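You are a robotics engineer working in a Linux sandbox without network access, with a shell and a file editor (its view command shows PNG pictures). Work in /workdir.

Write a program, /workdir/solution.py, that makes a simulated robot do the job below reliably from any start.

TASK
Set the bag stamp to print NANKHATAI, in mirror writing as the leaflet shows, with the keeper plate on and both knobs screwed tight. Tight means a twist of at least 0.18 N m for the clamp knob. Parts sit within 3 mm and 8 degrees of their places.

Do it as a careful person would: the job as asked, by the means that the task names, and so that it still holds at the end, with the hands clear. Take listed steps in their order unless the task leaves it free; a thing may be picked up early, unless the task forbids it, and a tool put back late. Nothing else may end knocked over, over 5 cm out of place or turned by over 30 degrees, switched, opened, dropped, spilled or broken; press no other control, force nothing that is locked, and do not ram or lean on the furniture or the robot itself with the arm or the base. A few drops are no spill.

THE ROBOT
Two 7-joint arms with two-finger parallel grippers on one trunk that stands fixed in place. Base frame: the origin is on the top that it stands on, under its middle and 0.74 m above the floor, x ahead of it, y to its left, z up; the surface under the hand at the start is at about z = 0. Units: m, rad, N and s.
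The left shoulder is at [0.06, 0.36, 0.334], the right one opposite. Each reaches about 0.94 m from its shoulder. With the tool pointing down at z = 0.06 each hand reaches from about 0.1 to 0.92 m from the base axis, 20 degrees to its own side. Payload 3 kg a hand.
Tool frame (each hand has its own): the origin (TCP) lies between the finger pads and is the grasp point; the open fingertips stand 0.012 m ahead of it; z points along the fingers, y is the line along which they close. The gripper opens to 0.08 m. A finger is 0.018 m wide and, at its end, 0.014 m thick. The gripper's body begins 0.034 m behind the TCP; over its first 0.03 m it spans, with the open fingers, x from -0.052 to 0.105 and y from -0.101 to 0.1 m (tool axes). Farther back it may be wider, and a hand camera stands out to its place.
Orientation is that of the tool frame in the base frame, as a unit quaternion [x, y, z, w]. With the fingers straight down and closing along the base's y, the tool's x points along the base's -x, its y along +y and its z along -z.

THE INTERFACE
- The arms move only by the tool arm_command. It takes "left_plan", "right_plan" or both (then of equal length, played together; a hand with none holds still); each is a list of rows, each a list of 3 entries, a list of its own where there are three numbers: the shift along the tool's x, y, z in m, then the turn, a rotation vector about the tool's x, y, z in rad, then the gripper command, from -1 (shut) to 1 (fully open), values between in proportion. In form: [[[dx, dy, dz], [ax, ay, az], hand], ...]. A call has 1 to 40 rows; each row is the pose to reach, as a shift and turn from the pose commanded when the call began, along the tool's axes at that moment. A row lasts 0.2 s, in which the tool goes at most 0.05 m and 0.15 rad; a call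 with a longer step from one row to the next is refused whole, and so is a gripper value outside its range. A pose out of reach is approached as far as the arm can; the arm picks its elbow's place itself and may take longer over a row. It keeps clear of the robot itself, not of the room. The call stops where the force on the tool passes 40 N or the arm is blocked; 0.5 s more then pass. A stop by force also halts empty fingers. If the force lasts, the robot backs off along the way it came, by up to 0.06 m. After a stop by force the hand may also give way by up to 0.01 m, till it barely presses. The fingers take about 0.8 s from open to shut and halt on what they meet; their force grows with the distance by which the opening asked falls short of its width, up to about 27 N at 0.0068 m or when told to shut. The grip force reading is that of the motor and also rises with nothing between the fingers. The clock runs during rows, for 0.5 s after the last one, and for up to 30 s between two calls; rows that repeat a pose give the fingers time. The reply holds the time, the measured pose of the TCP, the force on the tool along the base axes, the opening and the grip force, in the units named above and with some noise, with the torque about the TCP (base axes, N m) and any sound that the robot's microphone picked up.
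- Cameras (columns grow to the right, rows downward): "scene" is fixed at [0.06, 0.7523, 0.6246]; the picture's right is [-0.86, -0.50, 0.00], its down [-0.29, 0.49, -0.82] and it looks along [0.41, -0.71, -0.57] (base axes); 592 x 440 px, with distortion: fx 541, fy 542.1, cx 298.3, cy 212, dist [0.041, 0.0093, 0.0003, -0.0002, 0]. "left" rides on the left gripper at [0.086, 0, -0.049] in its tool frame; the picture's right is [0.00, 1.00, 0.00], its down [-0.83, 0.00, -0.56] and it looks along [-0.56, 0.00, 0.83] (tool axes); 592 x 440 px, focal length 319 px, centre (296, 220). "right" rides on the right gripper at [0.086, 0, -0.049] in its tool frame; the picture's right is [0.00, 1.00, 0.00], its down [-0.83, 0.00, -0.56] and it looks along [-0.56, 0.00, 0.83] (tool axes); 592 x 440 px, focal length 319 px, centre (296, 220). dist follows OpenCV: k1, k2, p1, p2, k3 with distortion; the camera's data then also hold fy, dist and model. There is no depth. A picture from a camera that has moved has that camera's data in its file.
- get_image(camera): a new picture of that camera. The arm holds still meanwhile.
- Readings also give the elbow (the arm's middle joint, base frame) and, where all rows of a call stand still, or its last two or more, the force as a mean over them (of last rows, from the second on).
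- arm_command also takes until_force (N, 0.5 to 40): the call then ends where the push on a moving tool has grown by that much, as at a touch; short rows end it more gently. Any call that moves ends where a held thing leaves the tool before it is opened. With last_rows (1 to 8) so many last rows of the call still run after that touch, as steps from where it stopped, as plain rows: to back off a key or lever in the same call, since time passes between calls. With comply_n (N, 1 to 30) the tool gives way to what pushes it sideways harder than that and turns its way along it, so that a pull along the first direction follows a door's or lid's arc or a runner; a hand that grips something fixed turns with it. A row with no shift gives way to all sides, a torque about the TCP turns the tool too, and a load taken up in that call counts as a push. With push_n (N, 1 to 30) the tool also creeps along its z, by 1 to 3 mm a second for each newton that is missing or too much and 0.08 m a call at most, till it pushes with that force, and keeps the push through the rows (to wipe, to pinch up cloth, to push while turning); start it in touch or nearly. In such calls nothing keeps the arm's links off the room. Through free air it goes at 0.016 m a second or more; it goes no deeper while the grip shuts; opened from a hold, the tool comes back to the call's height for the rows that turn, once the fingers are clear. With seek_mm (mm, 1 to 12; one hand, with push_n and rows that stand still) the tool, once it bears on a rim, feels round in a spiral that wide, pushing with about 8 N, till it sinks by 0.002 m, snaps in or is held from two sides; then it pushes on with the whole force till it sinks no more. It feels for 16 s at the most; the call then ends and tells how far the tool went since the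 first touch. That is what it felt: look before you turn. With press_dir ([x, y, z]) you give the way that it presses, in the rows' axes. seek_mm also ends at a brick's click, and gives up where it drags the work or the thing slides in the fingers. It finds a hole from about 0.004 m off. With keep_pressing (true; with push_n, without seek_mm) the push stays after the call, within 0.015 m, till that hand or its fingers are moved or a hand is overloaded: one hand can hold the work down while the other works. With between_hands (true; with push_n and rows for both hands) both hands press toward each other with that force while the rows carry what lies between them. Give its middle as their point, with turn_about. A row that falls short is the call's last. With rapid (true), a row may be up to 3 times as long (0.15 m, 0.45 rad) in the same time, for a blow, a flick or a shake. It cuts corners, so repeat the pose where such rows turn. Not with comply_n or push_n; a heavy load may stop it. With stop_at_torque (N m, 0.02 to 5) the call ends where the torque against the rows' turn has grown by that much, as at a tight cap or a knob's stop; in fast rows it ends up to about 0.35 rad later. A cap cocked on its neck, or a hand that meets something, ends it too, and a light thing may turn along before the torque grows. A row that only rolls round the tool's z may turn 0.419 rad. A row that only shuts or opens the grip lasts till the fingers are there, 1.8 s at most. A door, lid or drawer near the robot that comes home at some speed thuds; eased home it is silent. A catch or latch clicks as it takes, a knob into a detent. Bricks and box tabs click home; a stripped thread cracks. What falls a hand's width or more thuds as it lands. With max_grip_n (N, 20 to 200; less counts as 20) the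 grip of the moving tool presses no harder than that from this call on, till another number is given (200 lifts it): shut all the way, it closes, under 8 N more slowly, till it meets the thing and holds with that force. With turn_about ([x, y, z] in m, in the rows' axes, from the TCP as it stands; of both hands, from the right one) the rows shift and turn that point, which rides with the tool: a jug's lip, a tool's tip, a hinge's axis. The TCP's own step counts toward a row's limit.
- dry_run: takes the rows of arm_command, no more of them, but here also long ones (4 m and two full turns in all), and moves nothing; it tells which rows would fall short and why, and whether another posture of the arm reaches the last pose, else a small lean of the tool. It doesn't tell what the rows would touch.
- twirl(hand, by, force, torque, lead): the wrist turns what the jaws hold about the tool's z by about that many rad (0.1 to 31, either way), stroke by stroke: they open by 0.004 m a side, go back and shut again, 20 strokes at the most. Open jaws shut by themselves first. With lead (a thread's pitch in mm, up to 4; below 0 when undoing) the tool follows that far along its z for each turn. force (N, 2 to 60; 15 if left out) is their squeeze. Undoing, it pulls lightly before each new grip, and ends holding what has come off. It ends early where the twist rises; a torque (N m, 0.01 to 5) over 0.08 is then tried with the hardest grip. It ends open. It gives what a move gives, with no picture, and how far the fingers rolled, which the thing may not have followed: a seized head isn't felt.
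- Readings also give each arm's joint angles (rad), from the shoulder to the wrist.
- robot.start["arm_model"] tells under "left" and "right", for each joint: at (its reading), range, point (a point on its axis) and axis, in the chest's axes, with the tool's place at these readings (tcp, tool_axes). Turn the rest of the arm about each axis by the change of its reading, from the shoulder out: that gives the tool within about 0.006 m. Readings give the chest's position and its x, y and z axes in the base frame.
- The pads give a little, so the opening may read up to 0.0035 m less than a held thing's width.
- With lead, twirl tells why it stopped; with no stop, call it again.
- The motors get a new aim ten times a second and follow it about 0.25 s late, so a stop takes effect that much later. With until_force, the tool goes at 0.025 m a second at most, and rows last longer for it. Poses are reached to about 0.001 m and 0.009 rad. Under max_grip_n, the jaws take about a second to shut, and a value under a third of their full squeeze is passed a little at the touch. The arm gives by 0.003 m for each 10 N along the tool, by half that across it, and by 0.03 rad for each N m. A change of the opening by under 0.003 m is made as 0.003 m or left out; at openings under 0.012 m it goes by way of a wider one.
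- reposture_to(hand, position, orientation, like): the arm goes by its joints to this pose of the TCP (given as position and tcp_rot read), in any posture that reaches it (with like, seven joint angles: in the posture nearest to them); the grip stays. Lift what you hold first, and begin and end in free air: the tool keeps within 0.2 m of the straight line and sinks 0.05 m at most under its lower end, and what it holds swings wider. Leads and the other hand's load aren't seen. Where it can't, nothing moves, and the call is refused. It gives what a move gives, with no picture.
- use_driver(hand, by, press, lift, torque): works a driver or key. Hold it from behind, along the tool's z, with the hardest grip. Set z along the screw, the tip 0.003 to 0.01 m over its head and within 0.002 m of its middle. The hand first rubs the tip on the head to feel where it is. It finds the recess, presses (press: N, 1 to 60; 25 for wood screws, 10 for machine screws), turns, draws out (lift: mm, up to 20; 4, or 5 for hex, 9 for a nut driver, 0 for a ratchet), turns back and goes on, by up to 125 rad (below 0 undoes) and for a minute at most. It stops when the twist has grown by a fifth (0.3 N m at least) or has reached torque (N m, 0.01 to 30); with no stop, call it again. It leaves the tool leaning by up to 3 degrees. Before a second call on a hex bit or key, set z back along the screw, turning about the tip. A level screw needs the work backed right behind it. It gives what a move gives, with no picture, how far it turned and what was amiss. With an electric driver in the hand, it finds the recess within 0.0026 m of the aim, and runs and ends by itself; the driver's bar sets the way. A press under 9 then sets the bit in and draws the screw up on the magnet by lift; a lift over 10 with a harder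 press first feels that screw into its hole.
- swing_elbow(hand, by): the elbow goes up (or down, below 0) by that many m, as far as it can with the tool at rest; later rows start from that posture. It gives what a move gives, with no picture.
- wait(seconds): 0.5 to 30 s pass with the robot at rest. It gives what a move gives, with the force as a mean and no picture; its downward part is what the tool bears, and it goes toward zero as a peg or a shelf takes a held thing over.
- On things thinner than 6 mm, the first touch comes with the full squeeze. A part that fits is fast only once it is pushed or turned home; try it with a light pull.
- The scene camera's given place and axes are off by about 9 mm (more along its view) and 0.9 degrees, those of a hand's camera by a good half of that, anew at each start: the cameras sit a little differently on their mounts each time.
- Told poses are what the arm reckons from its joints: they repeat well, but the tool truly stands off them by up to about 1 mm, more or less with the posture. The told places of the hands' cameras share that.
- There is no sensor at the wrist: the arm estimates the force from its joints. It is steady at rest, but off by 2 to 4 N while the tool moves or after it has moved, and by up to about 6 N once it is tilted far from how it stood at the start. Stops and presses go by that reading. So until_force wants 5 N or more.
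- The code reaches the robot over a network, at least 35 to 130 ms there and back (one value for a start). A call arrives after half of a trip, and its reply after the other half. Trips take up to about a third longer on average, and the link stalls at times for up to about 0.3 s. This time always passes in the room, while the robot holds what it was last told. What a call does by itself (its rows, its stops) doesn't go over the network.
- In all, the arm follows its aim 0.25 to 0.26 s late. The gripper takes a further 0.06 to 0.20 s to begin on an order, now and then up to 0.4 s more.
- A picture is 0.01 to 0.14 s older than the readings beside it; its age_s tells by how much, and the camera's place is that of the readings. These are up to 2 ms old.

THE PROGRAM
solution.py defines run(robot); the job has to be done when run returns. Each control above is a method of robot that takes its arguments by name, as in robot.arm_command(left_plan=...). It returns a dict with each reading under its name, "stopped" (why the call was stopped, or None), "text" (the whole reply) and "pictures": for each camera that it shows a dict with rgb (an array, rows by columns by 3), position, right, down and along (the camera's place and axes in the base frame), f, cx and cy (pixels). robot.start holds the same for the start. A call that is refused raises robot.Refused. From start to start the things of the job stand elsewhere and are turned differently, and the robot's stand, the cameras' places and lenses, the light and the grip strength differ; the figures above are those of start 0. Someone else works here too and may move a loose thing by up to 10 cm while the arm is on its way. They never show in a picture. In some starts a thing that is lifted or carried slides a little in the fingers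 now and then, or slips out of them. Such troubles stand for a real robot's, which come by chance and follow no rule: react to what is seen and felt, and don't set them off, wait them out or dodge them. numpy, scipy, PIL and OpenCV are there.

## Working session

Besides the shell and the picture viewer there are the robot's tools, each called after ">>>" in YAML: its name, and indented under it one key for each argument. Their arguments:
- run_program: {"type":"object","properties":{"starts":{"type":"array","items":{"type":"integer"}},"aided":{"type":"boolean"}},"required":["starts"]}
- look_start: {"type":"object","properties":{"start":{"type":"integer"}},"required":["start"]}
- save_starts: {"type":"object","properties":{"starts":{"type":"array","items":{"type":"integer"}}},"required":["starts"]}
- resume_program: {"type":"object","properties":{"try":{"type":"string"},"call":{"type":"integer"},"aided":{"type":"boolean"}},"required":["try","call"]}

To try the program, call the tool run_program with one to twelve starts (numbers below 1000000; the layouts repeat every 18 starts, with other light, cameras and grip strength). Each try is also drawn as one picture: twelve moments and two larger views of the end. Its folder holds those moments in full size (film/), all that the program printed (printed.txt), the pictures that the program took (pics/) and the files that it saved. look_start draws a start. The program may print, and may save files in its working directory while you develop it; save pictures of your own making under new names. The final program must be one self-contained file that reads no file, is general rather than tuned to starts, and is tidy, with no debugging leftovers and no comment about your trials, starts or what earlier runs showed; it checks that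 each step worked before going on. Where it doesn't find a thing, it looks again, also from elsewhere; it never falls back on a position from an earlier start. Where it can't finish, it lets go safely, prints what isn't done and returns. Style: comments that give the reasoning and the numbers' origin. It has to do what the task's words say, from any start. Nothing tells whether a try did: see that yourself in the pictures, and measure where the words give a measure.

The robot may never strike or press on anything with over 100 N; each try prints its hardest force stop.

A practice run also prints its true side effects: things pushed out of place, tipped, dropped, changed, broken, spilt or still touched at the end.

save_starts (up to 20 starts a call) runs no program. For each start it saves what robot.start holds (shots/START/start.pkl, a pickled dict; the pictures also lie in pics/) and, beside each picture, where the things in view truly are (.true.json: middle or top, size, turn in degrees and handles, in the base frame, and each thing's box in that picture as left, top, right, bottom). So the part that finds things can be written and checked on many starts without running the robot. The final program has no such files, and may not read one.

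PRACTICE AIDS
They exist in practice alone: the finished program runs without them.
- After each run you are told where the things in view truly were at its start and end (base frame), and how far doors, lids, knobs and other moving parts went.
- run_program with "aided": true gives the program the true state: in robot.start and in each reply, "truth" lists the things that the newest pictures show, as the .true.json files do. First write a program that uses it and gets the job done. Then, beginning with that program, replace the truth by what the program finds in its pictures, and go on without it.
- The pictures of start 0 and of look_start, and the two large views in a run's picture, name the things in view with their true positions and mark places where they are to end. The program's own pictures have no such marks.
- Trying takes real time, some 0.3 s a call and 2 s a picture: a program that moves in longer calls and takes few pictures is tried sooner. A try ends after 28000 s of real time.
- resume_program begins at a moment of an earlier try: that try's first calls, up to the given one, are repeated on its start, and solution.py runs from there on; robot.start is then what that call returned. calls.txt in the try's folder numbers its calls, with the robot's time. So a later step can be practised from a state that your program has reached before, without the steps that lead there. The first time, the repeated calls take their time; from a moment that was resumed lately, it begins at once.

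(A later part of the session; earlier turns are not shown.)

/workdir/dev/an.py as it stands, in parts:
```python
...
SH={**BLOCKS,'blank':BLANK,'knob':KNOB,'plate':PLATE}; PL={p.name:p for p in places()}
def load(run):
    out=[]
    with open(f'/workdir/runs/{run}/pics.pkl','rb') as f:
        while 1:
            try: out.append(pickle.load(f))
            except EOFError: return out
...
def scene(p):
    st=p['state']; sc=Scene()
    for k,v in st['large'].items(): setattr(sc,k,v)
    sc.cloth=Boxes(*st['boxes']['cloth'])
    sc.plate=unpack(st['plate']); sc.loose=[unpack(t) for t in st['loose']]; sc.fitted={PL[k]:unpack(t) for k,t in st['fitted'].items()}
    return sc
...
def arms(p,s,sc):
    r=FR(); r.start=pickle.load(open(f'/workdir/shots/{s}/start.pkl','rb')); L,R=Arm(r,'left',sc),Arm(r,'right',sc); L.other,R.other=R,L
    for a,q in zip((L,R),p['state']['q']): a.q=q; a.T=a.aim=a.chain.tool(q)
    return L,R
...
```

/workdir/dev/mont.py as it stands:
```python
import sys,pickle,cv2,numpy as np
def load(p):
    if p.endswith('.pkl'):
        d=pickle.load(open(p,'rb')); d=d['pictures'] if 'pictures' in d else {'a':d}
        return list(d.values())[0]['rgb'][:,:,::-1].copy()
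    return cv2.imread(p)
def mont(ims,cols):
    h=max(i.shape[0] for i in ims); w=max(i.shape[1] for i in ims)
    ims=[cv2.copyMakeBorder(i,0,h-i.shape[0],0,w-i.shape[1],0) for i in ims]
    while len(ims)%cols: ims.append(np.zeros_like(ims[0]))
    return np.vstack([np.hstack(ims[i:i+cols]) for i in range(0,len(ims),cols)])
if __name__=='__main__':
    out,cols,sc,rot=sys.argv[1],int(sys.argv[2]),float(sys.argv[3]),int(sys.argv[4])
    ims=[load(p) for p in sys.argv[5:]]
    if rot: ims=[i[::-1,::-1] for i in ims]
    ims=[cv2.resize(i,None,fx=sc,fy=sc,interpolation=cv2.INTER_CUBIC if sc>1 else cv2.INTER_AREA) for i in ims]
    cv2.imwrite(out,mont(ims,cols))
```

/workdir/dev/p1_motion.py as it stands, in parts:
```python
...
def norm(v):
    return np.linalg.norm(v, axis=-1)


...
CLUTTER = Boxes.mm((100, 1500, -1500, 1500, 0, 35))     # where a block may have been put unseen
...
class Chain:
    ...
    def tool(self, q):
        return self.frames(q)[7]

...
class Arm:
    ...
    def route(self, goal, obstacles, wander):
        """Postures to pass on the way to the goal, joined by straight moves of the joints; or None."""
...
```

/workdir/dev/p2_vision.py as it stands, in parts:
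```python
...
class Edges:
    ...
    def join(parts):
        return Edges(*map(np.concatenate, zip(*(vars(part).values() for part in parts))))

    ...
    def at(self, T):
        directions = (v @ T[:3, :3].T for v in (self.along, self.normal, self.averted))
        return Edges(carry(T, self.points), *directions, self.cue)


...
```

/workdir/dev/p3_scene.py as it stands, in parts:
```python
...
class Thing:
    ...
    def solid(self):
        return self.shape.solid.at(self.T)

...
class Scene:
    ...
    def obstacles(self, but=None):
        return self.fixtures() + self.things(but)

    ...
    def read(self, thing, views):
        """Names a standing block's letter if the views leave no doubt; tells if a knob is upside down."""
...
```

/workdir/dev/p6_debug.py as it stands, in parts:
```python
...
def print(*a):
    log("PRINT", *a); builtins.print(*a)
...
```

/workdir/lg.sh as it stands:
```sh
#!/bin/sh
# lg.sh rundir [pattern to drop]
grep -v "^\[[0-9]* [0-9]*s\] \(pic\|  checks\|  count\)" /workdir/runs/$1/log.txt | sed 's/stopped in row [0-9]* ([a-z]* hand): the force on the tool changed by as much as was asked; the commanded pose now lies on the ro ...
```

View /workdir/v/a.png

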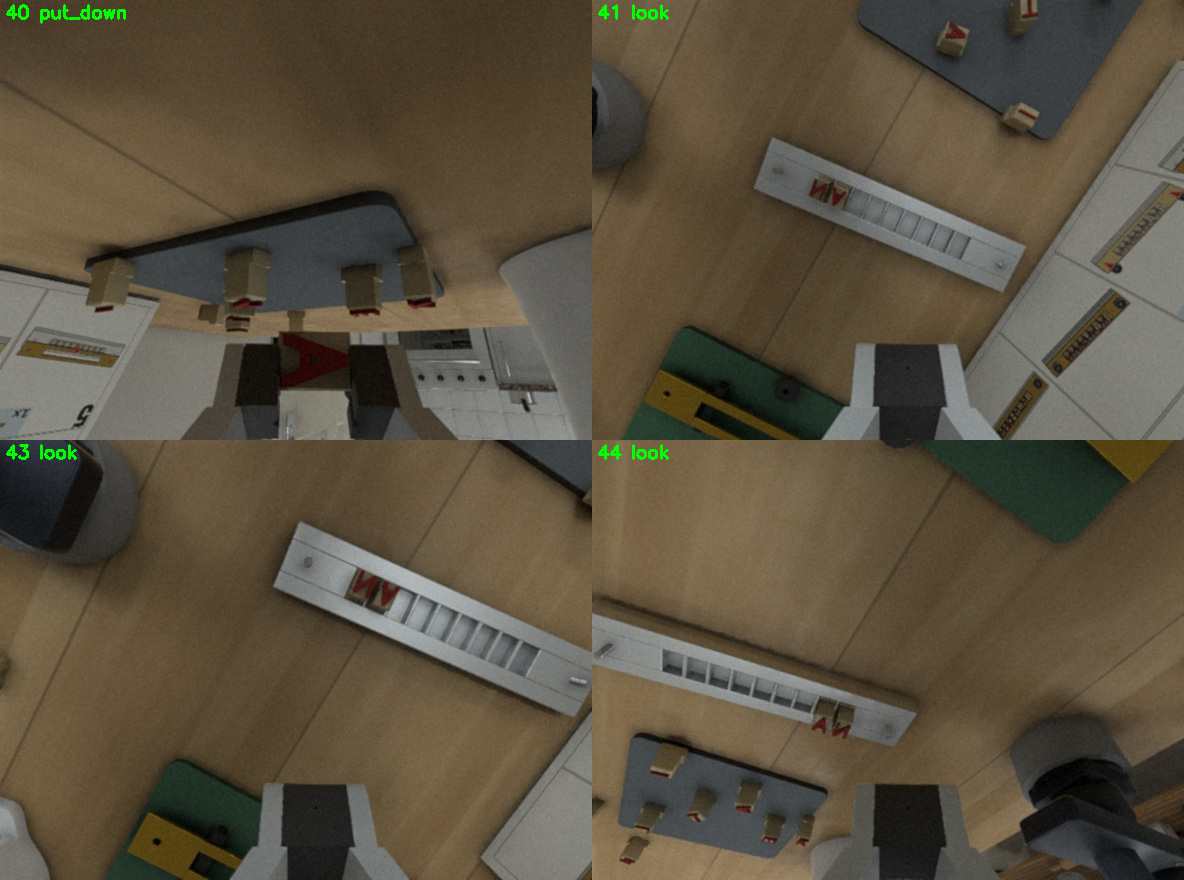

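```bash
cd /workdir && export OMP_NUM_THREADS=1; ls shots | tr '\n' ' '; cat > dev/t60.py <<'EOF'
import sys; RUNS=sys.argv[1:]; sys.argv=['x']; exec(open('/workdir/dev/an.py').read())
def log(*a): pass
for run in RUNS:
    P=load(run); s=int(run.split('start')[1])%18; out=[]
    for i,(a,b) in enumerate(zip(P,P[1:])):
        if b['label'] in('put_down','insert') and b['state']['carried'] and a['label'] in ('take','put_down'):
            sc=scene(b); L,R=arms(b,s,sc); arm=L if b['arm']=='left' else R
            qa=a['state']['q'][b['arm']=='right']; qb=arm.q.copy()
            if np.abs(qa-qb).max()<0.05: continue
            arm.q=qa; arm.T=arm.aim=arm.chain.tool(qa); arm.opening=0; arm.width=b['width']
            arm.load=SH[b['state']['carried'][0]].solid.at(b['state']['held'])
            path=arm.route(qb,sc.obstacles()+CLUTTER,False)
            if not path: out.append('none'); continue
            path=[qa]+path
            q=np.vstack([np.linspace(u,v,30) for u,v in zip(path,path[1:])]); p=arm.chain.tool(q)[:,:3,3]
            out.append(f"{b['label'][0]}{len(path)-1}:z{p[:,2].max()*1e3:.0f},L{norm(np.diff(p,axis=0)).sum()*1e3:.0f}/{norm(p[0]-p[-1])*1e3:.0f},q{np.abs(np.diff(q,axis=0)).max(1).sum():.1f}")
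    print(run,' '.join(out))
EOF
python3 dev/t60.py 029_start81 029_start83 029_start85 029_start86
```

```text
0 1 10 11 12 13 14 15 16 17 2 3 4 5 6 7 8 9 029_start81 i1:z106,L455/293,q2.7 i1:z89,L259/253,q0.9 p2:z130,L116/21,q2.8 p1:z78,L6/6,q0.1 p2:z92,L71/59,q0.3 p2:z130,L107/19,q3.4 p1:z87,L18/18,q0.3 i2:z95,L455/445,q1.7 i2:z272,L642/236,q2.9 i2:z96,L419/409,q2.5 i1:z100,L237/172,q2.8 i2:z99,L230/210,q2.7
029_start83 i1:z91,L299/290,q0.7 i1:z89,L422/403,q1.2 p2:z131,L113/33,q2.9 p1:z78,L6/6,q0.1 p2:z137,L148/97,q2.8 p1:z90,L3/3,q0.1 p2:z129,L498/482,q3.7 i3:z95,L468/463,q1.2 i1:z89,L209/206,q2.6 i1:z136,L479/340,q2.5 i1:z110,L439/295,q2.5 i1:z91,L322/310,q1.8 i1:z101,L250/153,q2.6 i1:z90,L430/403,q2.2 p1:z89,L229/228,q1.0
029_start85 i1:z92,L348/334,q0.7 i2:z98,L257/255,q2.7 p2:z130,L108/10,q3.6 p1:z84,L15/15,q0.1 i1:z89,L394/381,q1.2 i1:z91,L237/231,q0.5 i2:z102,L418/338,q2.7 i1:z99,L274/232,q2.8 p3:z131,L143/27,q3.6 i1:z89,L278/273,q2.5 p1:z77,L5/5,q0.1 p2:z87,L121/116,q2.7 p1:z90,L13/13,q0.1 p2:z131,L139/78,q3.0 p1:z82,L2/1,q0.1 p1:z83,L2/2,q0.1 i1:z89,L90/90,q0.2 i2:z100,L413/331,q2.8 p2:z91,L233/231,q1.0 i1:z87,L137/136,q1.8 i1:z99,L214/209,q0.6 p1:z132,L56/56,q0.3 p1:z186,L55/54,q0.2 p1:z83,L5/5,q0.1 p1:z174,L500/332,q1.9 i1:z99,L183/181,q0.7
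029_start86 p2:z129,L124/61,q3.9 p1:z82,L14/14,q0.1 p2:z130,L113/15,q1.8 i1:z89,L259/256,q1.6 i1:z89,L179/178,q0.6 none p2:z130,L303/280,q2.2 p1:z79,L6/6,q0.1 p1:z81,L164/163,q2.7 p2:z129,L177/139,q3.3 i1:z89,L639/587,q1.6 i2:z107,L322/295,q2.6 i1:z92,L331/321,q0.7 i1:z89,L152/151,q0.4 i1:z90,L484/459,q3.2 i1:z90,L286/281,q2.2 i1:z94,L294/287,q0.8 p1:z91,L276/96,q2.6 p1:z73,L5/5,q0.2 p1:z100,L247/97,q2.7 i1:z83,L188/185,q2.8 i1:z100,L316/295,q1.7 i2:z100,L477/381,q2.8
```

```bash
cd /workdir && for s in 79 83; do echo == $s; ./lg.sh 029_start$s | awk '/letter 9 \(I\) is on/{f=1} f' | cut -c1-260 | head -90; done
```

```text
== 79
[399 624s] letter 9 (I) is on
[400 627s] clock 01:57:28 cpu 69 rss 258
[407 637s] plate 2 [ 344.05 -313.06   20.  ] 20.2 yaw 6.1377137164118505 roll, pitch [0. 0.] [([0.345, -0.313, 0.022], 6.0, 0)]
[407 637s] take plate [ 0.34 -0.31  0.02] right c2.3 w42/52 tilt -0 roll 0 at [-14.   0.   7.] low 15.2
[416 651s] lower None above 0.2 [2.9 0.4 1.3]
[419 656s] REFUSED reposture_to it found no way there; nothing moved
[422 662s] TESTDROP plate 0.9243908164652337 [ 0.39 -0.07  0.09] in holder [-0.03  0.01  0.09]
[424 664s] PRINT test drop
[425 665s] PRINT the plate was lost on the way
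[431 675s] find holder 0.99 [ 0.61 -1.78 -0.28] -0.1278118544639161
[443 690s] plate 4 [ 421.99 -111.89   -0.55] 0.05317741830124624 yaw 62.24395330086081 roll, pitch [0. 0.] [([0.423, -0.112, 0.002], -118.0, 0)]
[443 690s] take plate [ 0.42 -0.11  0.  ] right c6.0 w10/16 tilt 0 roll -0 at [ 14. -16.  13.] low 1.1
[451 704s] lower None above -0.3 [ 1.8 -1.   0.4]
[455 708s] held plate 0.92 140 [-0.04 -0.01  0.  ] [-0.07 -0.13  0.13]
[455 708s] put down plate [ 0.33 -0.3   0.03] tilt 0.1306364222777773
[457 714s] REFUSED reposture_to it found no way there; nothing moved
[462 718s] held plate 0.98 149 [-0.01  0.07  0.21] [-0.03  0.01 -0.24]
[464 723s] lower TOUCH above 1.2 [ 1.4 -1.5 -2. ]
[468 727s] take plate [ 0.34 -0.31  0.02] right c2.1 w42/52 tilt 0 roll 0 at [14. -0.  7.] low 15.0
[476 736s] lower None above -0.5 [ 0.8 -0.9  0.5]
[478 739s] route 1 False 2
[478 739s] REFUSED reposture_to it found no way there; nothing moved
[479 741s] REFUSED reposture_to it found no way there; nothing moved
[482 746s] TESTDROP plate 0.8413396990442135 [ 0.37 -0.08  0.1 ] in holder [-0.01  0.    0.1 ]
[484 748s] PRINT test drop
[485 749s] PRINT the plate was lost on the way
[491 759s] find holder 0.83 [ 0.22  0.17 -0.08] 0.02854609555546475
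[500 773s] clock 01:59:55 cpu 77 rss 258
[517 794s] PRINT the plate is not to be seen
[523 804s] find holder 0.83 [-0.35 -0.15  0.01] -0.04214800933626881
[549 841s] PRINT the plate is not to be seen
[555 850s] find holder 0.83 [-0.09 -0.08 -0.05] -0.0018892087325405274
[581 887s] PRINT the plate is not to be seen
[587 895s] find holder 0.83 [-0.14  0.19 -0.07] 0.004539992362279724
[600 914s] clock 02:02:12 cpu 83 rss 258
[613 931s] PRINT the plate is not to be seen
[619 940s] find holder 0.83 [ 0.01 -0.02  0.  ] 0.006105152041828968
[645 976s] PRINT the plate is not to be seen
[651 985s] find holder 0.83 [ 0.24 -0.04 -0.11] -0.009717440715722165
[677 1021s] PRINT the plate is not to be seen
[683 1030s] find holder 0.82 [-0.13  0.08  0.07] 0.0057622266252433585
[700 1058s] clock 02:04:31 cpu 89 rss 258
[709 1068s] PRINT the plate is not to be seen
[715 1076s] find holder 0.83 [ 0.14 -0.18  0.02] 0.004367116960843105
[741 1113s] PRINT the plate is not to be seen
[747 1122s] find holder 0.83 [-0.04  0.13 -0.03] 0.001940248809639501
[773 1159s] PRINT the plate is not to be seen
[779 1168s] find holder 0.83 [0.09 0.09 0.01] -0.019279576713464645
[800 1200s] clock 02:06:50 cpu 96 rss 258
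[805 1204s] PRINT the plate is not to be seen
[805 1204s] PRINT giving up on the keeper plate
[806 1206s] PRINT Not done: the keeper plate is not on; knob 1 is not on; knob 2 is not on
== 83
[835 1523s] letter 9 (I) is on
[842 1536s] plate 2 [ 355.27 -165.08   20.  ] 20.2 yaw 0.0196591147911589 roll, pitch [0. 0.] [([0.355, -0.165, 0.022], 0.0, 0)]
[842 1536s] take plate [ 0.36 -0.17  0.02] right c1.4 w42/52 tilt -0 roll 0 at [14. -0.  7.] low 15.2
[850 1547s] lower None above -0.1 [ 1.1 -0.1  1.6]
[852 1550s] STOPPED arm_command stopped in row 5 (right hand): the held thing left the tool; the commanded pose is now the measured one
[852 1550s] PRINT the right hand is stuck: stopped in row 5 (right hand): the held thing left the tool; the commanded pose is now the measured one
[853 1551s] PRINT the plate was lost on the way
[860 1566s] find holder 0.95 [-2.67 -0.82 -0.22] -0.2424615651968145
[867 1581s] plate 2 [ 355.6  -165.14   20.  ] 20.2 yaw 0.22857042320348056 roll, pitch [0. 0.] [([0.355, -0.165, 0.022], 0.0, 0)]
[867 1581s] take plate [ 0.36 -0.17  0.02] right c1.4 w42/52 tilt -0 roll 0 at [14. -0.  7.] low 15.2
[875 1592s] lower None above 0.2 [ 0.3 -0.3  2.1]
[878 1598s] TESTDROP plate 0.9048121055191933 [0.34 0.06 0.08] in holder [ 0.04 -0.01  0.08]
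[880 1600s] PRINT test drop
[881 1602s] PRINT the plate was lost on the way
[889 1616s] find holder 0.95 [-0.14 -0.07  0.03] -0.06705213431607013
[900 1638s] clock 02:13:55 cpu 169 rss 259
[901 1638s] plate 4 [292.52  37.25   0.88] 0.07580540815189116 yaw 130.74296695098704 roll, pitch [-0.  0.] [([0.29, 0.038, 0.002], -50.0, 0)]
[901 1638s] take plate [0.29 0.04 0.  ] left c5.9 w10/16 tilt 0 roll 0 at [14. 16. 13.] low 1.1
[909 1650s] lower None above -0.1 [-0.4  0.6 -0.7]
[913 1653s] held plate 0.93 168 [ 0.34 -0.72 -0.91] [-1.15  0.15 -0.68]
[913 1653s] put down plate [ 0.34 -0.18  0.03] tilt -0.15850798250587758
[917 1657s] held plate 0.95 171 [-0.23 -0.03 -0.25] [ 0.    0.03 -0.15]
[919 1663s] lower None above 2.4 [0.2 1.6 1.4]
[923 1667s]   new  knob@[ 352. -295.    6.] t0? <kn t0 e[ 6.1 -2.   0. ]> 
[931 1682s]   new  knob@[ 346. -293.    6.] t0 <kn t0 e[0.1 0.2 0. ]> 
[931 1682s] take plate [ 0.36 -0.17  0.02] right c1.5 w42/52 tilt 0 roll -0 at [-14.   0.   7.] low 15.0
[939 1693s] lower None above -0.2 [0.1 0.1 2.1]
[942 1698s] TESTDROP plate 0.9060554175621784 [0.34 0.06 0.08] in holder [ 0.04 -0.01  0.08]
[944 1701s] PRINT test drop
[945 1702s] PRINT the plate was lost on the way
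[953 1718s] find holder 0.69 [ 0.15  0.4  -0.04] 0.04017522441051362
[965 1740s] plate 4 [326.1   69.23  31.51] 31.514379295360722 yaw 134.472613568378 roll, pitch [-45.82   0.04] [([0.324, 0.069, 0.034], -47.0, 45)]
[965 1740s] drag left [ 0.01  5.38 15.95] [-35.68 -35.03   0.  ]
[971 1750s] lower TOUCH above 7.7 [-1.3  0.9 -1.4]
[973 1760s] SHORT (np.float64(0.010589892660352164), np.float64(0.004070782158985228)) [ 1.05  0.33 -0.04  2.68  0.09  0.13  1.7 ] ['time: 1758.2', 'left_grip_width: 0.0', 'left_gripper_force: 26.9', 
[973 1760s] dragged [-32.87 -34.39  -8.57] [ 4.6  6.4 11.1]
[975 1763s] SHORT (np.float64(0.0057563297714758686), np.float64(0.004534243263428696)) [ 1.07  0.2  -0.07  2.71  0.07  0.23  1.72] ['time: 1761.5', 'left_grip_width: 0.0', 'left_gripper_force: 27.2',
[975 1763s] PRINT the plate lay where it couldn't be taken
[982 1775s] find holder 0.34 [  7.2  -36.41   0.01] -0.5592926292806725
[994 1798s] plate 4 [277.19  21.1   10.99] 10.992740140312405 yaw 127.93993817489427 roll, pitch [-33.36   0.12] [([0.275, 0.021, 0.013], -53.0, 33)]
[994 1798s] PRINT nothing can be taken for the keeper plate
[1000 1809s] find holder 0.36 [ 0.12 -0.48 -0.01] -0.11831647714549064
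[1000 1809s] clock 02:16:52 cpu 179 rss 259
[1007 1824s]   new  knob@[ 337. -113.   14.] t0 <kn t0 e[ 0.5 -0.2  0. ]> 
[1013 1836s]   new  knob@[ 346. -293.    6.] t0 <kn t0 e[-0.2 -0.   0. ]> 
[1023 1854s]   new  block@[266. 332.  21.] t0 < e t0 e[ 1.1 -2.7 -0.5]> 
[1032 1874s]   new  block@[269. 335.  21.] t0 < e t0 e[ 3.6  0.5 -0.5]> 
[1039 1886s]   new  block L@[405. 385.  21.] t0 < l t0 e[ 0.1 -0.3 -0.5]> 
[1051 1907s] plate 4 [276.73  20.85  10.77] 10.771741924766976 yaw 127.92637626490331 roll, pitch [-33.17   0.1 ] [([0.275, 0.021, 0.013], -53.0, 33)]
[1051 1907s] PRINT nothing can be taken for the keeper plate
[1057 1919s] find holder 0.3 [-0.06  0.51 -0.  ] 0.155859041252344
[1064 1934s]   new  knob@[ 337. -113.   14.] t0 <kn t0 e[ 0.6 -0.1  0. ]> 
[1070 1948s]   new  knob@[ 346. -293.    6.] t0 <kn t0 e[-0.  0.  0.]> 
[1080 1970s]   new  block E@[266. 334.  21.] t0 < e t0 e[ 1.1 -1.4 -0.5]> 
[1080 1970s]   new  block L@[408. 390.  21.] t0? < l t0 e[ 2.6  4.6 -0.5]> 
[1086 1985s]   new  block L@[408. 386.  21.] t0 < l t0 e[ 3.   0.9 -0.5]> 
[1098 2007s] plate 4 [276.66  20.47  10.31] 10.308273248678438 yaw 127.89970272033445 roll, pitch [-33.06   0.01] [([0.275, 0.021, 0.013], -53.0, 33)]
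[1098 2007s] take plate [0.28 0.02 0.01] left c12.7 w10/16 tilt -0 roll -33 at [-30. -16.  13.] low 19.7
[1100 2015s] clock 02:19:50 cpu 195 rss 259
[1103 2016s] PRINT there is no room to take the plate that way
[1110 2028s] find holder 0.28 [1.17 0.28 0.01] 0.24273550400384133
[1110 2028s] PRINT the holder is not to be seen
[1116 2040s] find holder 0.29 [ 0.51  0.45 -0.02] 0.3037510912323132
[1116 2040s] PRINT the holder is not to be seen
[1122 2053s] find holder 0.28 [1.08 0.31 0.01] 0.24770640461988463
[1122 2053s] PRINT the holder is not to be seen
[1128 2066s] find holder 0.29 [ 0.73  0.53 -0.01] 0.28015727483424807
[1128 2066s] PRINT the holder is not to be seen
[1134 2078s] find holder 0.3 [0.76 0.25 0.01] 0.25287871955767044
[1134 2078s] PRINT the holder is not to be seen
[1134 2078s] PRINT giving up on the keeper plate
[1135 2084s] PRINT Not done: the keeper plate is not on; knob 1 is not on; knob 2 is not on
```

```bash
cd /workdir && for s in 77 86; do echo == $s; ./lg.sh 029_start$s | awk '/letter 9 \(I\) is on/{f=1} f' | cut -c1-230 | head -120; done
```

```text
== 77
[378 611s] letter 9 (I) is on
[386 625s] plate 2 [ 299.8  -200.64   20.  ] 20.2 yaw 177.45498317194486 roll, pitch [0. 0.] [([0.3, -0.201, 0.022], -3.0, 0)]
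[386 625s] take plate [ 0.3  -0.2   0.02] right c2.2 w42/52 tilt -0 roll 0 at [14. -0.  7.] low 15.2
[395 638s] lower None above 0.1 [0.1 1.8 0. ]
[398 644s] REFUSED reposture_to it found no way there; nothing moved
[400 647s] clock 01:58:01 cpu 56 rss 258
[401 649s] TESTDROP plate 0.835500471841592 [0.33 0.05 0.1 ] in holder [-0.03  0.    0.1 ]
[403 651s] PRINT test drop
[404 652s] PRINT the plate was lost on the way
[412 667s] find holder 1.0 [0.35 0.35 0.02] -0.11274373642713183
[441 713s] plate 2 [280.18 109.1   -0.22] 0.18341660697920437 yaw 28.97448397567489 roll, pitch [-0. -0.] [([0.281, 0.109, 0.002], -151.0, 0)]
[441 713s] take plate [0.28 0.11 0.  ] left c3.4 w42/52 tilt -0 roll 0 at [14. -0. 13.] low 1.2
[449 724s] lower None above -0.1 [ 0.   1.7 -0.3]
[452 728s] TESTDROP plate 0.6306468864898294 [0.31 0.07 0.08] in holder [-0.03 -0.02  0.08]
[454 731s] PRINT test drop
[455 732s] PRINT the plate was lost on the way
[461 741s] find holder 0.67 [-0.27 -0.02 -0.44] 0.010557443660242385
[473 760s] plate 4 [288.7   74.14   9.86] 9.859105328851236 yaw 41.270785347888854 roll, pitch [-27.74   0.02] [([0.289, 0.075, 0.012], -139.0, 28)]
[473 760s] drag left [ 0.    9.34 16.95] [-16.49  18.79   0.  ]
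[479 769s] lower TOUCH above 6.0 [-0.3  0.5 -0.5]
[480 771s] STOPPED arm_command stopped in row 8 (left hand): the force on the tool passed its limit at 40 N (the readings are from after the stop); the commanded pose is now the measured one
[480 771s] dragged [-4.64  4.62 -4.21] [0.4 0.7 0. ]
[481 773s] PRINT the plate lay where it couldn't be taken
[487 782s] find holder 1.0 [0.   0.14 0.03] -0.04088555831928692
[499 802s] plate 4 [283.7   78.95  -0.13] 0.07253090794765707 yaw 41.32162234755309 roll, pitch [ 0. -0.] [([0.285, 0.079, 0.002], -139.0, 0)]
[499 802s] take plate [0.28 0.08 0.  ] left c6.2 w10/16 tilt 0 roll 0 at [-14.  16.  13.] low 1.1
[500 804s] clock 02:00:30 cpu 66 rss 258
[507 814s] lower None above -0.5 [-0.8  1.9  0.4]
[511 818s] held plate 0.89 126 [-0.26 -0.33 -1.09] [ 1.39  0.05 -0.05]
[511 818s] put down plate [ 0.29 -0.18  0.03] tilt -0.05124141204118782
[515 821s] held plate 0.98 139 [-0.16 -0.06  0.02] [-0.31  0.05  0.06]
[517 827s] lower TOUCH above 1.8 [-0.3  1.9 -2.2]
[521 830s] take plate [ 0.3  -0.2   0.02] left c1.0 w42/52 tilt 0 roll 0 at [-14.   0.   7.] low 15.0
[529 839s] lower None above -0.2 [0.3 1.6 0.5]
[535 845s] held plate 0.91 124 [-0.31 -0.31 -1.04] [-0.    0.11 -0.12]
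[535 845s] holder 0.91 190 [-0.45  0.61 -0.02] 0.00011228880933669905
[538 851s] lower TOUCH above 7.1 [ 0.5  0.6 -2.4]
[542 854s] holder 0.82 320 [-0.01 -1.02 -0.09] 0.06611797010913631
[542 854s] the keeper plate is on
[542 854s] take knob [ 0.34 -0.15  0.01] right c1.5 w25/35 tilt 0 roll -0 at [ 0.  0. 16.] low 12.0
[549 864s]   new  knob@[ 271. -191.   14.] t0? <kn t0 e[-1.8  0.6  0. ]> 
[549 864s]   gone ['knob@[ 338. -153.   14.] t0 ']
[549 864s] PRINT the knob isn't where it was
[556 877s] find holder 0.9 [-0.02 -0.1   0.05] -0.049525954068114206
[563 891s]   new  knob@[ 272. -192.   14.] t0 <kn t0 e[-0.8  0.4  0. ]> 
[563 891s] take knob [ 0.28 -0.35  0.01] right c1.5 w25/35 tilt 0 roll -0 at [ 0.  0. 16.] low 4.0
[571 903s] lower None above 0.2 [-0.7  1.1  0.4]
[573 906s] REFUSED reposture_to it found no way there; nothing moved
[579 912s] held knob 0.96 55 [-0.12  0.23 -0.46] [-0.13 -0.   -0.  ]
[579 912s] holder 0.73 243 [-0.58  0.81  0.22] -0.37697349356063015
[582 918s] lower TOUCH above 1.1 [ 0.1 -0.3  1.6]
[586 922s] holder 0.81 256 [ 0.18 -0.07  0.13] 0.139098032750871
[586 922s] knob 1 is on
[586 922s] MISLABEL [ 0.27 -0.19  0.01]
[586 922s] take knob [ 0.27 -0.19  0.01] right c13.4 w25/35 tilt -30 roll -0 at [ 2. -3. -4.] low 9.1
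[595 933s] lower None above -0.3 [-0.1  0.4  0.4]
[599 936s] held knob 0.48 31 [ 3.89 -0.06  7.46] [-0.   -3.45  0.01]
[599 936s] put down knob [ 0.31 -0.06  0.02] tilt 52.99999999999999
[600 940s] clock 02:02:56 cpu 73 rss 258
[605 946s] held knob 0.89 16 [-0.78 -0.01 -1.04] [ 0.02  4.06 -0.01]
[607 947s] held knob 1.0 18 [ 0.27  0.01 -0.86] [ 0.04 -0.48 -0.03]
[607 947s] put down knob [ 0.31 -0.06  0.07] tilt 52.99999999999998
[611 950s] held knob 1.0 18 [ 0.01  0.01 -0.01] [ 0.03 -0.   -0.02]
[613 957s] lower None above -0.2 [-0.3 -0.4  1.5]
[623 970s]   new  knob@[ 370. -202.   13.] t90 <kn t0 e[ 30.5 -49.5  -1.4]> 
[635 988s] MISLABEL on side [ 0.37 -0.2   0.01]
[635 988s] take knob [ 0.31 -0.06  0.01] right c9.6 w25/35 tilt -30 roll 0 at [ 5. -9. 14.] low 7.7
[644 998s] lower None above -0.2 [-0.3  0.7 -1.8]
[648 1002s] held knob 1.0 48 [ 0.72  0.24 -1.29] [-0.06  4.33  0.01]
[648 1002s] put down knob [ 0.31 -0.06  0.02] tilt 51.67075061743515
[656 1016s] held knob 1.0 47 [ 0.07  0.04 -0.01] [-0.01  0.01 -0.  ]
[658 1021s] lower None above 0.2 [-0.1  0.   2.2]
[662 1025s] COLLAR [ 0.3  -0.06  0.01] blind
[662 1025s] take knob [ 0.3  -0.06  0.01] right c1.1 w25/35 tilt 0 roll -0 at [ 0.  0. 16.] low 4.0
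[668 1031s] COLLAR [ 0.3  -0.06  0.01] blind
[671 1036s] lower None above -0.3 [-1.1  1.1 -0.4]
[677 1042s] held knob 0.9 54 [-0.3   0.23  1.09] [-0.03  0.91 -0.  ]
[677 1042s] holder 0.77 273 [ 1.02 -0.47 -0.23] 0.3635847699505109
[680 1048s] lower None above -0.6 [-0.7  1.4 -0.9]
[684 1052s] holder 0.82 271 [ 0.04 -0.09 -0.01] -0.18329231983721814
[686 1057s] steady right [72. -0. 51.] -7.016709298534876e-15
[692 1070s] holder 0.8 349 [-0.81 -0.52  0.04] -0.01428015307900467
[695 1074s] lower TOUCH above 7.4 [-0.5  1.1 -0.2]
[696 1076s] pressing [-2.4 -2.6 11.4] [-0.26  0.2  -0.25]
[700 1081s] clock 02:05:43 cpu 86 rss 258
[702 1082s] holder 0.72 223 [ 1.19  1.2  -0.04] 0.6608073792574771
[702 1082s] knob [(0.96, 66, np.float64(20.9)), (0.46, 32, np.float64(23.1)), (0.54, 38, np.float64(24.6)), (0.33, 23, np.float64(27.0)), (0.37, 26, np.float64(28.9))] [-114.85   -0.61   20.77]
[706 1089s] SHORT (np.float64(0.00433735663883629), np.float64(0.0019999983333354827)) [ 1.03  0.15  0.03  2.74 -0.01  0.25  0.36] ['time: 1087.7', 'left_grip_width: 0.0336', 'left_gripper_force: 0.1'
[708 1094s] PRINT knob 2 is upside down
[714 1102s] find holder 0.92 [-0.23 -1.28  0.09] -0.5465933225461369
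[714 1102s] take knob [0.39 0.11 0.03] left c15.6 w25/35 tilt -36 roll -0 at [-3.  5. -4.] low 14.2
[722 1114s] lower None above -0.3 [-1.3  0.9  0.3]
[726 1118s] held knob 1.0 16 [-0.59 -0.01 -0.86] [ 0.05  0.03 -0.03]
[726 1118s] put down knob [0.36 0.22 0.03] tilt 51.9740513003751
[732 1127s] held knob 1.0 16 [-0.09 -0.   -0.11] [ 0.04  0.01 -0.03]
[734 1132s] lower TOUCH above 3.5 [0.6 1.4 0.9]
[738 1135s] take knob [0.37 0.23 0.02] left c4.4 w25/35 tilt -36 roll -0 at [-3.  5. 16.] low 2.8
[747 1148s] lower None above -0.4 [-1.4 -0.2  0.1]
[751 1151s] held knob 0.98 49 [ 0.37 -0.31 -2.23] [ 0.05 -0.22  0.02]
[751 1151s] put down knob [0.44 0.35 0.02] tilt 52.22489544109196
[756 1160s] held knob 0.98 49 [ 0.06 -0.06 -0.05] [-0.   -0.    0.01]
[758 1165s] lower TOUCH above 1.7 [-1.7 -0.2  0.6]
[762 1169s] take knob [0.44 0.35 0.01] left c1.1 w25/35 tilt 0 roll -0 at [ 0.  0. 16.] low 4.0
[771 1181s] lower None above -0.0 [0.  1.6 0.4]
[779 1188s] held knob 0.98 54 [-0.1  -0.25 -0.63] [-0.12 -0.04  0.01]
[779 1188s] holder 0.82 547 [0.4  0.49 0.15] 0.020986221386965785
[782 1194s] lower TOUCH above 1.0 [0.1 0.6 1. ]
[786 1198s] holder 0.79 333 [ 1.04 -0.03 -0.12] -0.2557694442661341
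[788 1203s] steady right [69.33 -1.54 53.68] -25.000000000000007
[794 1215s] holder 0.88 580 [-1.1   0.26 -0.12] -0.2110794933629136
[797 1220s] lower TOUCH above 7.1 [0.9 1.4 2.2]
[798 1222s] pressing [ 1.2  0.8 11.5] [ 0.49  0.47 -0.02]
[800 1226s] clock 02:08:37 cpu 99 rss 258
[803 1227s] holder 0.73 224 [1.09 0.15 0.11] 0.5014694346890305
[803 1227s] knob [(0.28, 19, np.float64(21.5)), (0.32, 22, np.float64(23.7)), (0.94, 65, np.float64(28.1)), (0.96, 66, np.float64(28.4)), (0.96, 66, np.float64(28.6))] [-115.13   -0.14   28.14]
[806 1232s] lower None above 0.4 [-1.6  0.5 -0.9]
[811 1240s] SHORT (np.float64(0.003423382191941949), np.float64(7.376287517448137e-17)) [-0.44  0.64  1.13  2.66 -2.15  0.34  1.39] ['time: 1238.8', 'left_grip_width: 0.0325', 'left_gripper_force: 0.1
[814 1249s] knob 2 is on
[814 1249s] PRINT The stamp is set to print NANKHATAI.
== 86
[461 676s] letter 9 (I) is on
[469 690s] plate 2 [ 345.75 -301.22   20.  ] 20.2 yaw 176.81305346111589 roll, pitch [0. 0.] [([0.346, -0.302, 0.022], -3.0, 0)]
[469 690s] take plate [ 0.35 -0.3   0.02] right c2.8 w42/52 tilt -0 roll 0 at [14. -0.  7.] low 15.2
[478 703s] lower None above 0.0 [ 1.1 -1.   0.7]
[481 708s] TESTDROP plate 0.9527175695480921 [ 0.28 -0.14  0.08] in holder [0.01 0.01 0.08]
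[483 710s] PRINT test drop
[484 711s] PRINT the plate was lost on the way
[491 723s] find holder 0.64 [-0.41 -1.22 -0.11] 0.06452593927637122
[500 741s] clock 01:59:04 cpu 72 rss 258
[503 745s] plate 4 [ 288.89 -139.72   31.99] 31.987646906663127 yaw 20.684535822470117 roll, pitch [43.04  0.26] [([0.29, -0.142, 0.034], 20.0, 43)]
[503 745s] drag right [ 0.05 -5.96 16.18] [ 17.66 -46.78   0.  ]
[509 756s] lower stopped in row 9 (right hand): the force on the tool passed its limit at 40 N (the readings are from after the stop); the commanded pose is now the measured one above 7.5 [ 0.4 -0.8 -
[510 758s] STOPPED arm_command stopped in row 11 (right hand): the force on the tool passed its limit at 40 N (the readings are from after the stop); the commanded pose is now the measured one
[510 758s] dragged [ 3.45 -7.78  0.75] [ 0.3 -1.1 -1.9]
[511 760s] PRINT the plate lay where it couldn't be taken
[517 770s] find holder 0.66 [-0.63  4.37 -0.13] 0.8888017249031303
[529 795s] plate 4 [ 292.26 -143.83   32.21] 32.209836580248826 yaw 21.40589198689179 roll, pitch [42.51  0.15] [([0.293, -0.146, 0.034], 21.0, 42)]
[529 795s] drag right [ 0.03 -6.08 16.22] [ 18.25 -46.55   0.  ]
[535 804s] lower TOUCH above 6.4 [ 0.1  0.7 -0.5]
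[536 809s] STOPPED arm_command stopped in row 24 (right hand): the force on the tool passed its limit at 40 N (the readings are from after the stop); the commanded pose is now the measured one
[536 809s] dragged [ 10.2  -27.2  -23.76] [-0.1 -0.2 -0.5]
[537 810s] PRINT the plate lay where it couldn't be taken
[543 821s] find holder 1.0 [-0.31  1.65 -0.09] 0.2901652651975737
[555 846s] plate 4 [ 307.66 -179.43   -0.02] -0.019708293559787815 yaw 17.919134942852885 roll, pitch [0. 0.] [([0.308, -0.181, 0.002], 18.0, 0)]
[555 846s] take plate [ 0.31 -0.18  0.  ] right c6.5 w10/16 tilt 0 roll -0 at [ 14. -16.  13.] low 1.0
[563 861s] lower None above -0.4 [ 1.1  0.2 -0.1]
[567 865s] held plate 0.83 124 [ 0.1  -0.03 -0.02] [0.09 0.02 0.11]
[567 865s] put down plate [ 0.33 -0.28  0.03] tilt -0.015815082898961944
[568 868s] REFUSED reposture_to it found no way there; nothing moved
[573 872s] held plate 0.93 142 [-0.19  0.02  0.05] [-0.13  0.04 -0.1 ]
[575 878s] lower TOUCH above 1.1 [ 0.6 -1.2 -2.7]
[579 881s] take plate [ 0.35 -0.3   0.02] right c2.6 w42/52 tilt -0 roll 0 at [14. -0.  7.] low 15.0
[587 890s] lower None above -0.3 [ 1.4  0.6 -0.1]
[590 894s] TESTDROP plate 0.48191906285305564 [ 0.32 -0.22  0.08] in holder [-0.    0.09  0.08]
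[592 896s] PRINT test drop
[593 898s] PRINT the plate was lost on the way
[600 909s] find holder 1.0 [ 0.26 -1.68 -0.07] 0.29534715246821414
[600 909s] clock 02:01:58 cpu 82 rss 258
[612 931s] plate 4 [ 329.48 -215.2     6.86] 8.061878804499177 yaw 6.384611042860921 roll, pitch [-0. -0.] [([0.33, -0.216, 0.007], -174.0, 7)]
[612 931s] take plate [ 0.33 -0.22  0.01] right c4.1 w42/52 tilt -0 roll 0 at [14. -0. 13.] low 9.1
[620 942s] lower None above -0.2 [-0.2 -0.6  0.6]
[622 945s] PRINT the fingers didn't shut on the plate as they should
[629 959s] find holder 1.0 [-0.05 -0.14 -0.14] -0.06177670844921344
[641 981s] plate 4 [ 329.1  -202.25   -0.39] -0.38514750335216436 yaw 4.560909201638843 roll, pitch [ 0. -0.] [([0.329, -0.203, 0.002], -175.0, 0)]
[641 981s] drag right [25.  15.5 16. ] [-1.99 24.92  0.  ]
[647 993s] lower TOUCH above 6.9 [-0.3 -0.5 -0.2]
[648 997s] dragged [-0.89 23.61  0.59] [-0.2 -7.9 14.3]
[650 1000s] SHORT (np.float64(0.004624932431938878), np.float64(0.002828553941091123)) [ 0.62  0.11 -0.01  2.85  0.01  0.17 -1.06] ['time: 998.7', 'left_grip_width: 0.0262', 'left_gripper_force: 0.2',
[650 1000s] PRINT the plate lay where it couldn't be taken
[656 1010s] find holder 1.0 [ 0.1  -0.83 -0.  ] -0.3060548961821457
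[668 1034s] plate 4 [ 330.3  -181.27    0.33] 0.13024417053902762 yaw 12.705342218745267 roll, pitch [ 0. -0.] [([0.331, -0.183, 0.002], -167.0, 0)]
[668 1034s] take plate [ 0.33 -0.18  0.  ] right c6.6 w10/16 tilt 0 roll 0 at [-14. -16.  13.] low 1.1
[676 1045s] lower None above 0.4 [-0.8 -0.6 -0.4]
[680 1049s] held plate 0.85 131 [ 0.27 -0.17  0.34] [ 0.06 -0.07 -0.12]
[680 1049s] put down plate [ 0.36 -0.29  0.03] tilt 0.0653463885929523
[681 1053s] REFUSED reposture_to it found no way there; nothing moved
[686 1059s] held plate 0.88 136 [-0.3  -0.16  0.06] [ 0.09 -0.02  0.35]
[688 1064s] lower TOUCH above 1.8 [ 2.1 -0.9 -2.2]
[692 1068s] take plate [ 0.34 -0.3   0.02] right c2.8 w42/52 tilt -0 roll -0 at [-14.   0.   7.] low 15.0
[700 1076s] lower None above 0.2 [ 1.6 -0.6 -1. ]
[700 1076s] clock 02:04:46 cpu 91 rss 258
[706 1085s] held plate 0.93 143 [0.36 0.26 0.44] [ 0.28 -0.23 -0.28]
[706 1085s] holder 0.94 207 [-0.33  0.62 -0.01] -0.09164903448197163
[709 1091s] lower TOUCH above 6.0 [ 0.4 -1.6 -3.8]
[713 1095s] holder 0.89 351 [-0.2   0.33 -0.01] 0.03603298937489756
[713 1095s] the keeper plate is on
[713 1095s] take knob [ 0.35 -0.41  0.01] right c1.5 w25/35 tilt -0 roll 0 at [ 0.  0. 16.] low 12.0
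[721 1106s] lower None above 0.5 [ 1.3 -1.4  0.3]
[727 1113s] held knob 0.98 56 [-0.39  0.1   0.01] [-0.08  1.48  0.  ]
[727 1113s] holder 0.89 236 [ 0.31  0.05 -0.02] 0.061603260261124455
[730 1119s] lower TOUCH above 1.5 [0.9 0.2 2.1]
[734 1123s] holder 0.87 327 [-0.41 -0.68  0.37] 0.10210919261453118
[734 1123s] knob 1 is on
[734 1123s] MISLABEL [ 0.25 -0.45  0.01]
[734 1123s] take knob [ 0.25 -0.45  0.01] right c14.2 w25/35 tilt -30 roll 0 at [ 3.  2. -4.] low 1.1
[735 1124s] route 0 True 3
[742 1136s]   doubt knob@[ 246. -448.    6.] t180? <kn t0 e[0.2 0.6 0. ]> 
[742 1136s] PRINT the knob isn't where it was
[748 1147s] find holder 0.91 [-0.88 -0.2   0.  ] -0.22489853555906383
[755 1160s]   new  knob@[ 246. -448.    6.] t0 <kn t0 e[-0.4  0.9  0. ]> 
[755 1160s] take knob [ 0.25 -0.45  0.01] right c1.6 w25/35 tilt 0 roll -0 at [ 0.  0. 16.] low 4.0
[763 1169s] lower None above 0.2 [ 0.6 -0.3 -0.7]
[765 1172s] REFUSED reposture_to it found no way there; nothing moved
[771 1179s] held knob 1.0 57 [0.08 0.03 0.51] [ 0.03  0.06 -0.  ]
[771 1179s] holder 0.89 588 [ 1.39  0.39 -0.28] 0.07262069763113252
[774 1185s] lower TOUCH above 1.1 [ 0.9 -1.4 -0.5]
[778 1188s] holder 0.9 376 [ 1.49 -0.2  -0.07] 0.36827051078719053
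[779 1192s] steady left [73.84 -1.06 53.85] 44.999999999999986
[785 1202s] holder 0.9 550 [-1.11 -0.08  0.03] -0.011929145170203312
[788 1206s] lower TOUCH above 7.6 [0.7 0.8 0.3]
[789 1208s] pressing [ 1.6  1.7 13.1] [ 0.16  0.69 -0.24]
[795 1216s] holder 0.79 507 [0.41 0.43 0.2 ] -0.06528350934865262
[795 1216s] knob [(0.39, 27, np.float64(21.8)), (0.29, 20, np.float64(23.6)), (0.96, 67, np.float64(27.4)), (0.96, 67, np.float64(27.6)), (0.93, 65, np.float64(27.9))] [-115.12   -0.61   27.3 ]
[798 1222s] lower None above 0.1 [ 0.5 -0.9  0.5]
[800 1224s] clock 02:07:50 cpu 103 rss 258
[804 1232s] SHORT (np.float64(0.0045031624886414795), np.float64(0.006612288522635169)) [ 0.47  0.75  1.    2.26 -1.78  1.25 -0.68] ['time: 1230.0', 'left_grip_width: 0.0', 'left_gripper_force: 32.7',
[806 1236s] knob 2 is on
[806 1236s] PRINT The stamp is set to print NANKHATAI.
```

```bash
cd /workdir && export OMP_NUM_THREADS=1; for s in 79 83; do grep "pic " runs/029_start$s/log.txt | awk -v s=$s '{c=substr($1,2)+0} (s==79&&c>486&&c<520)||(s==83&&c>945&&c<1000){printf "%s:%s ", c, $4}'; echo; done; ./lg.sh 029_start73 | awk '/knob 1 is on/{f=1} f' | cut -c1-230 | head -70
```

```text
488:87 491:88 494:89 497:90 501:91 504:92 510:93 514:94 517:95 
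950:211 953:212 956:213 959:214 962:215 965:216 979:217 982:218 985:219 988:220 991:221 994:222 997:223 
[425 607s] knob 1 is on
[425 607s] MISLABEL [ 0.24 -0.3   0.02]
[425 607s] take knob [ 0.24 -0.3   0.02] right c13.2 w25/35 tilt 55 roll 1 at [ 7. -4. -2.] low 7.8
[434 618s] lower None above -0.0 [-0.4  0.4 -1. ]
[438 622s] held knob 0.76 55 [ 0.07 -0.26 -0.06] [0.05 0.   0.01]
[438 622s] put down knob [ 0.22 -0.12  0.02] tilt -30.003373116711632
[441 632s] REFUSED reposture_to it found no way there; nothing moved
[442 633s] REFUSED reposture_to it found no way there; nothing moved
[449 642s] held knob 0.82 59 [ 0.03 -0.1  -0.02] [0.02 0.   0.01]
[451 646s] lower TOUCH above 2.5 [-1.4  1.1 -0.4]
[476 691s]   new  knob@[ 293. -213.   21.] t90 < b t0 e[-69.4  36.1  10.6]> 
[476 691s] MISLABEL on side [ 0.29 -0.21  0.02]
[476 691s] take knob [ 0.23 -0.12  0.01] right c4.6 w25/35 tilt -30 roll 0 at [ 7. -4. 16.] low 5.7
[481 696s]   gone ['knob@[ 230. -115.   13.] t90? ']
[481 696s] PRINT the knob isn't where it was
[489 710s] find holder 0.9 [ 0.56  1.16 -0.13] 0.008824837409235446
[489 710s] take knob [ 0.29 -0.21  0.02] right c17.3 w25/35 tilt -0 roll 0 at [ 0. 14. 10.] low 22.6
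[496 720s]   doubt knob@[ 295. -213.   21.] t90? < b t0 e[-67.4  35.9  10.6]> 
[496 720s] PRINT the knob isn't where it was
[500 730s] clock 01:58:25 cpu 69 rss 258
[504 735s] find holder 0.91 [ 0.32 -0.1  -0.12] -0.029087262895794955
[524 772s] take knob [ 0.29 -0.21  0.02] right c17.1 w25/35 tilt 0 roll -0 at [ 0. 14. 10.] low 22.6
[525 775s] REFUSED reposture_to it found no way there; nothing moved
[530 780s]   new  knob@[ 294. -207.   13.] t90? < b t0 e[-67.9  41.7   2.6]> 
[530 780s] PRINT the knob isn't where it was
[538 794s] find holder 0.9 [-0.4   0.02 -0.13] 0.020392631210964005
[557 834s] PRINT nothing can be taken for knob 2
[564 850s] find holder 0.9 [-0.1  -0.2  -0.12] -0.06753282996555635
[571 861s]   new  block E@[264. 285.  21.] t0 < e t0 e[-0.7  0.  -0.5]> 
[571 861s]   new  block L@[404. 335.  21.] t0? < l t0 e[-0.7  0.3 -0.5]> 
[578 875s]   new  block L@[404. 335.  21.] t0 < l t0 e[-0.8  0.5 -0.5]> 
[585 890s] PRINT nothing can be taken for knob 2
[592 905s] find holder 0.91 [-0.    0.13 -0.03] -0.07850254761998277
[599 920s]   new  block E@[264. 285.  21.] t0 < e t0 e[-0.7 -0.  -0.5]> 
[600 924s] clock 02:01:18 cpu 83 rss 258
[607 933s]   new  block L@[404. 335.  21.] t0 < l t0 e[-0.8 -0.3 -0.5]> 
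[614 947s] PRINT nothing can be taken for knob 2
[621 961s] find holder 0.91 [-0.34 -0.03 -0.12] 0.07966058111342643
[630 976s]   new  block E@[264. 286.  21.] t0 < e t0 e[-0.9  0.5 -0.5]> 
[636 988s]   new  block L@[404. 335.  21.] t0 < l t0 e[-0.7  0.3 -0.5]> 
[643 1003s] PRINT nothing can be taken for knob 2
[650 1019s] find holder 0.91 [ 0.5  -0.04 -0.11] 0.0009830257860911928
[659 1034s]   new  block E@[264. 286.  21.] t0 < e t0 e[-0.7  0.6 -0.5]> 
[665 1046s]   new  block L@[404. 335.  21.] t0 < l t0 e[-0.8  0.3 -0.5]> 
[672 1061s] PRINT nothing can be taken for knob 2
[679 1077s] find holder 0.91 [-0.42  0.06  0.01] -0.08582814631441038
[688 1092s]   new  block E@[264. 285.  21.] t0 < e t0 e[-0.7  0.3 -0.5]> 
[694 1104s]   new  block L@[404. 335.  21.] t0 < l t0 e[-0.7  0.2 -0.5]> 
[700 1119s] clock 02:04:22 cpu 97 rss 258
[701 1119s] PRINT nothing can be taken for knob 2
[708 1134s] find holder 0.9 [-0.38  0.01 -0.12] 0.15760435634009973
[717 1150s]   new  block E@[264. 286.  21.] t0 < e t0 e[-0.9  0.8 -0.5]> 
[723 1162s]   new  block L@[404. 335.  21.] t0 < l t0 e[-0.8  0.2 -0.5]> 
[730 1177s] PRINT nothing can be taken for knob 2
[737 1193s] find holder 0.9 [ 0.9  -0.09 -0.1 ] -0.07516623626537959
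[746 1208s]   new  block E@[264. 285.  21.] t0 < e t0 e[-0.6  0.5 -0.5]> 
[752 1221s]   new  block L@[404. 335.  21.] t0 < l t0 e[-0.7  0.2 -0.5]> 
[759 1235s] PRINT nothing can be taken for knob 2
[766 1251s] find holder 0.91 [-0.36  0.02 -0.01] -0.0505569332897913
[775 1266s]   new  block E@[264. 285.  21.] t0 < e t0 e[-0.8  0.5 -0.5]> 
[781 1278s]   new  block L@[404. 335.  21.] t0 < l t0 e[-0.7  0.3 -0.5]> 
[788 1293s] PRINT nothing can be taken for knob 2
[788 1293s] PRINT giving up on knob 2
[789 1299s] PRINT Not done: knob 2 is not on
```

```bash
cd /workdir && export OMP_NUM_THREADS=1; python3 dev/an.py 029_start79 '[89,90]' 2 1 raw; cp v/a.png v/b.png; python3 dev/an.py 029_start83 '[217,218]' 2 1 after; python3 -c "
import cv2,numpy as np
cv2.imwrite('/workdir/v/a.png',np.vstack([cv2.imread('/workdir/v/b.png'),cv2.imread('/workdir/v/a.png')]))"; cat dev/t56.py | head -40
```

```text
import sys,re; sys.path.insert(0,'/workdir/dev')
from an import *
for s,i,ps,cm,tr in pickle.load(open('/tmp/plates.pkl','rb')):
    C={}
    for k,(m,w) in cm.items(): C[k]=Camera(); C[k].mount,C[k].wood=m,w
    views=[view(p,C) for p in ps]; sc=scene(ps[1]); others=sc.round_plate()
    *place,yaw,score=match_map(table_map(views,'brass',.02),(-133,133,-21,21),(-147,147,-35,35),np.arange(0,180,3)*DEG)
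    T=flat(*place,.016,yaw); out=[]
    for roll,tilt in ((0,1e-4),(0,.1),(-25,.1),(25,.1)):
        st=T@spin(0,roll*DEG)
        x,share,hits=fit_edges(views,PLATE,lambda x:st@twist(x),[.01,.01,.015,tilt,tilt,.06],[24,16,10,6,4,3,2,2],others); F=st@twist(x)
        out.append('%.2f/%d t%.0f e%.1f'%(share,hits,np.arccos(min(F[2,2],1))/DEG,norm(carry(F,[0,0,.002])-tr['centre'])/MM))
    print(s,i,'true t%d z%d'%(tr['tilt'],tr['centre'][2]*1e3),'map %.2f'%score,' | '.join(out))
```

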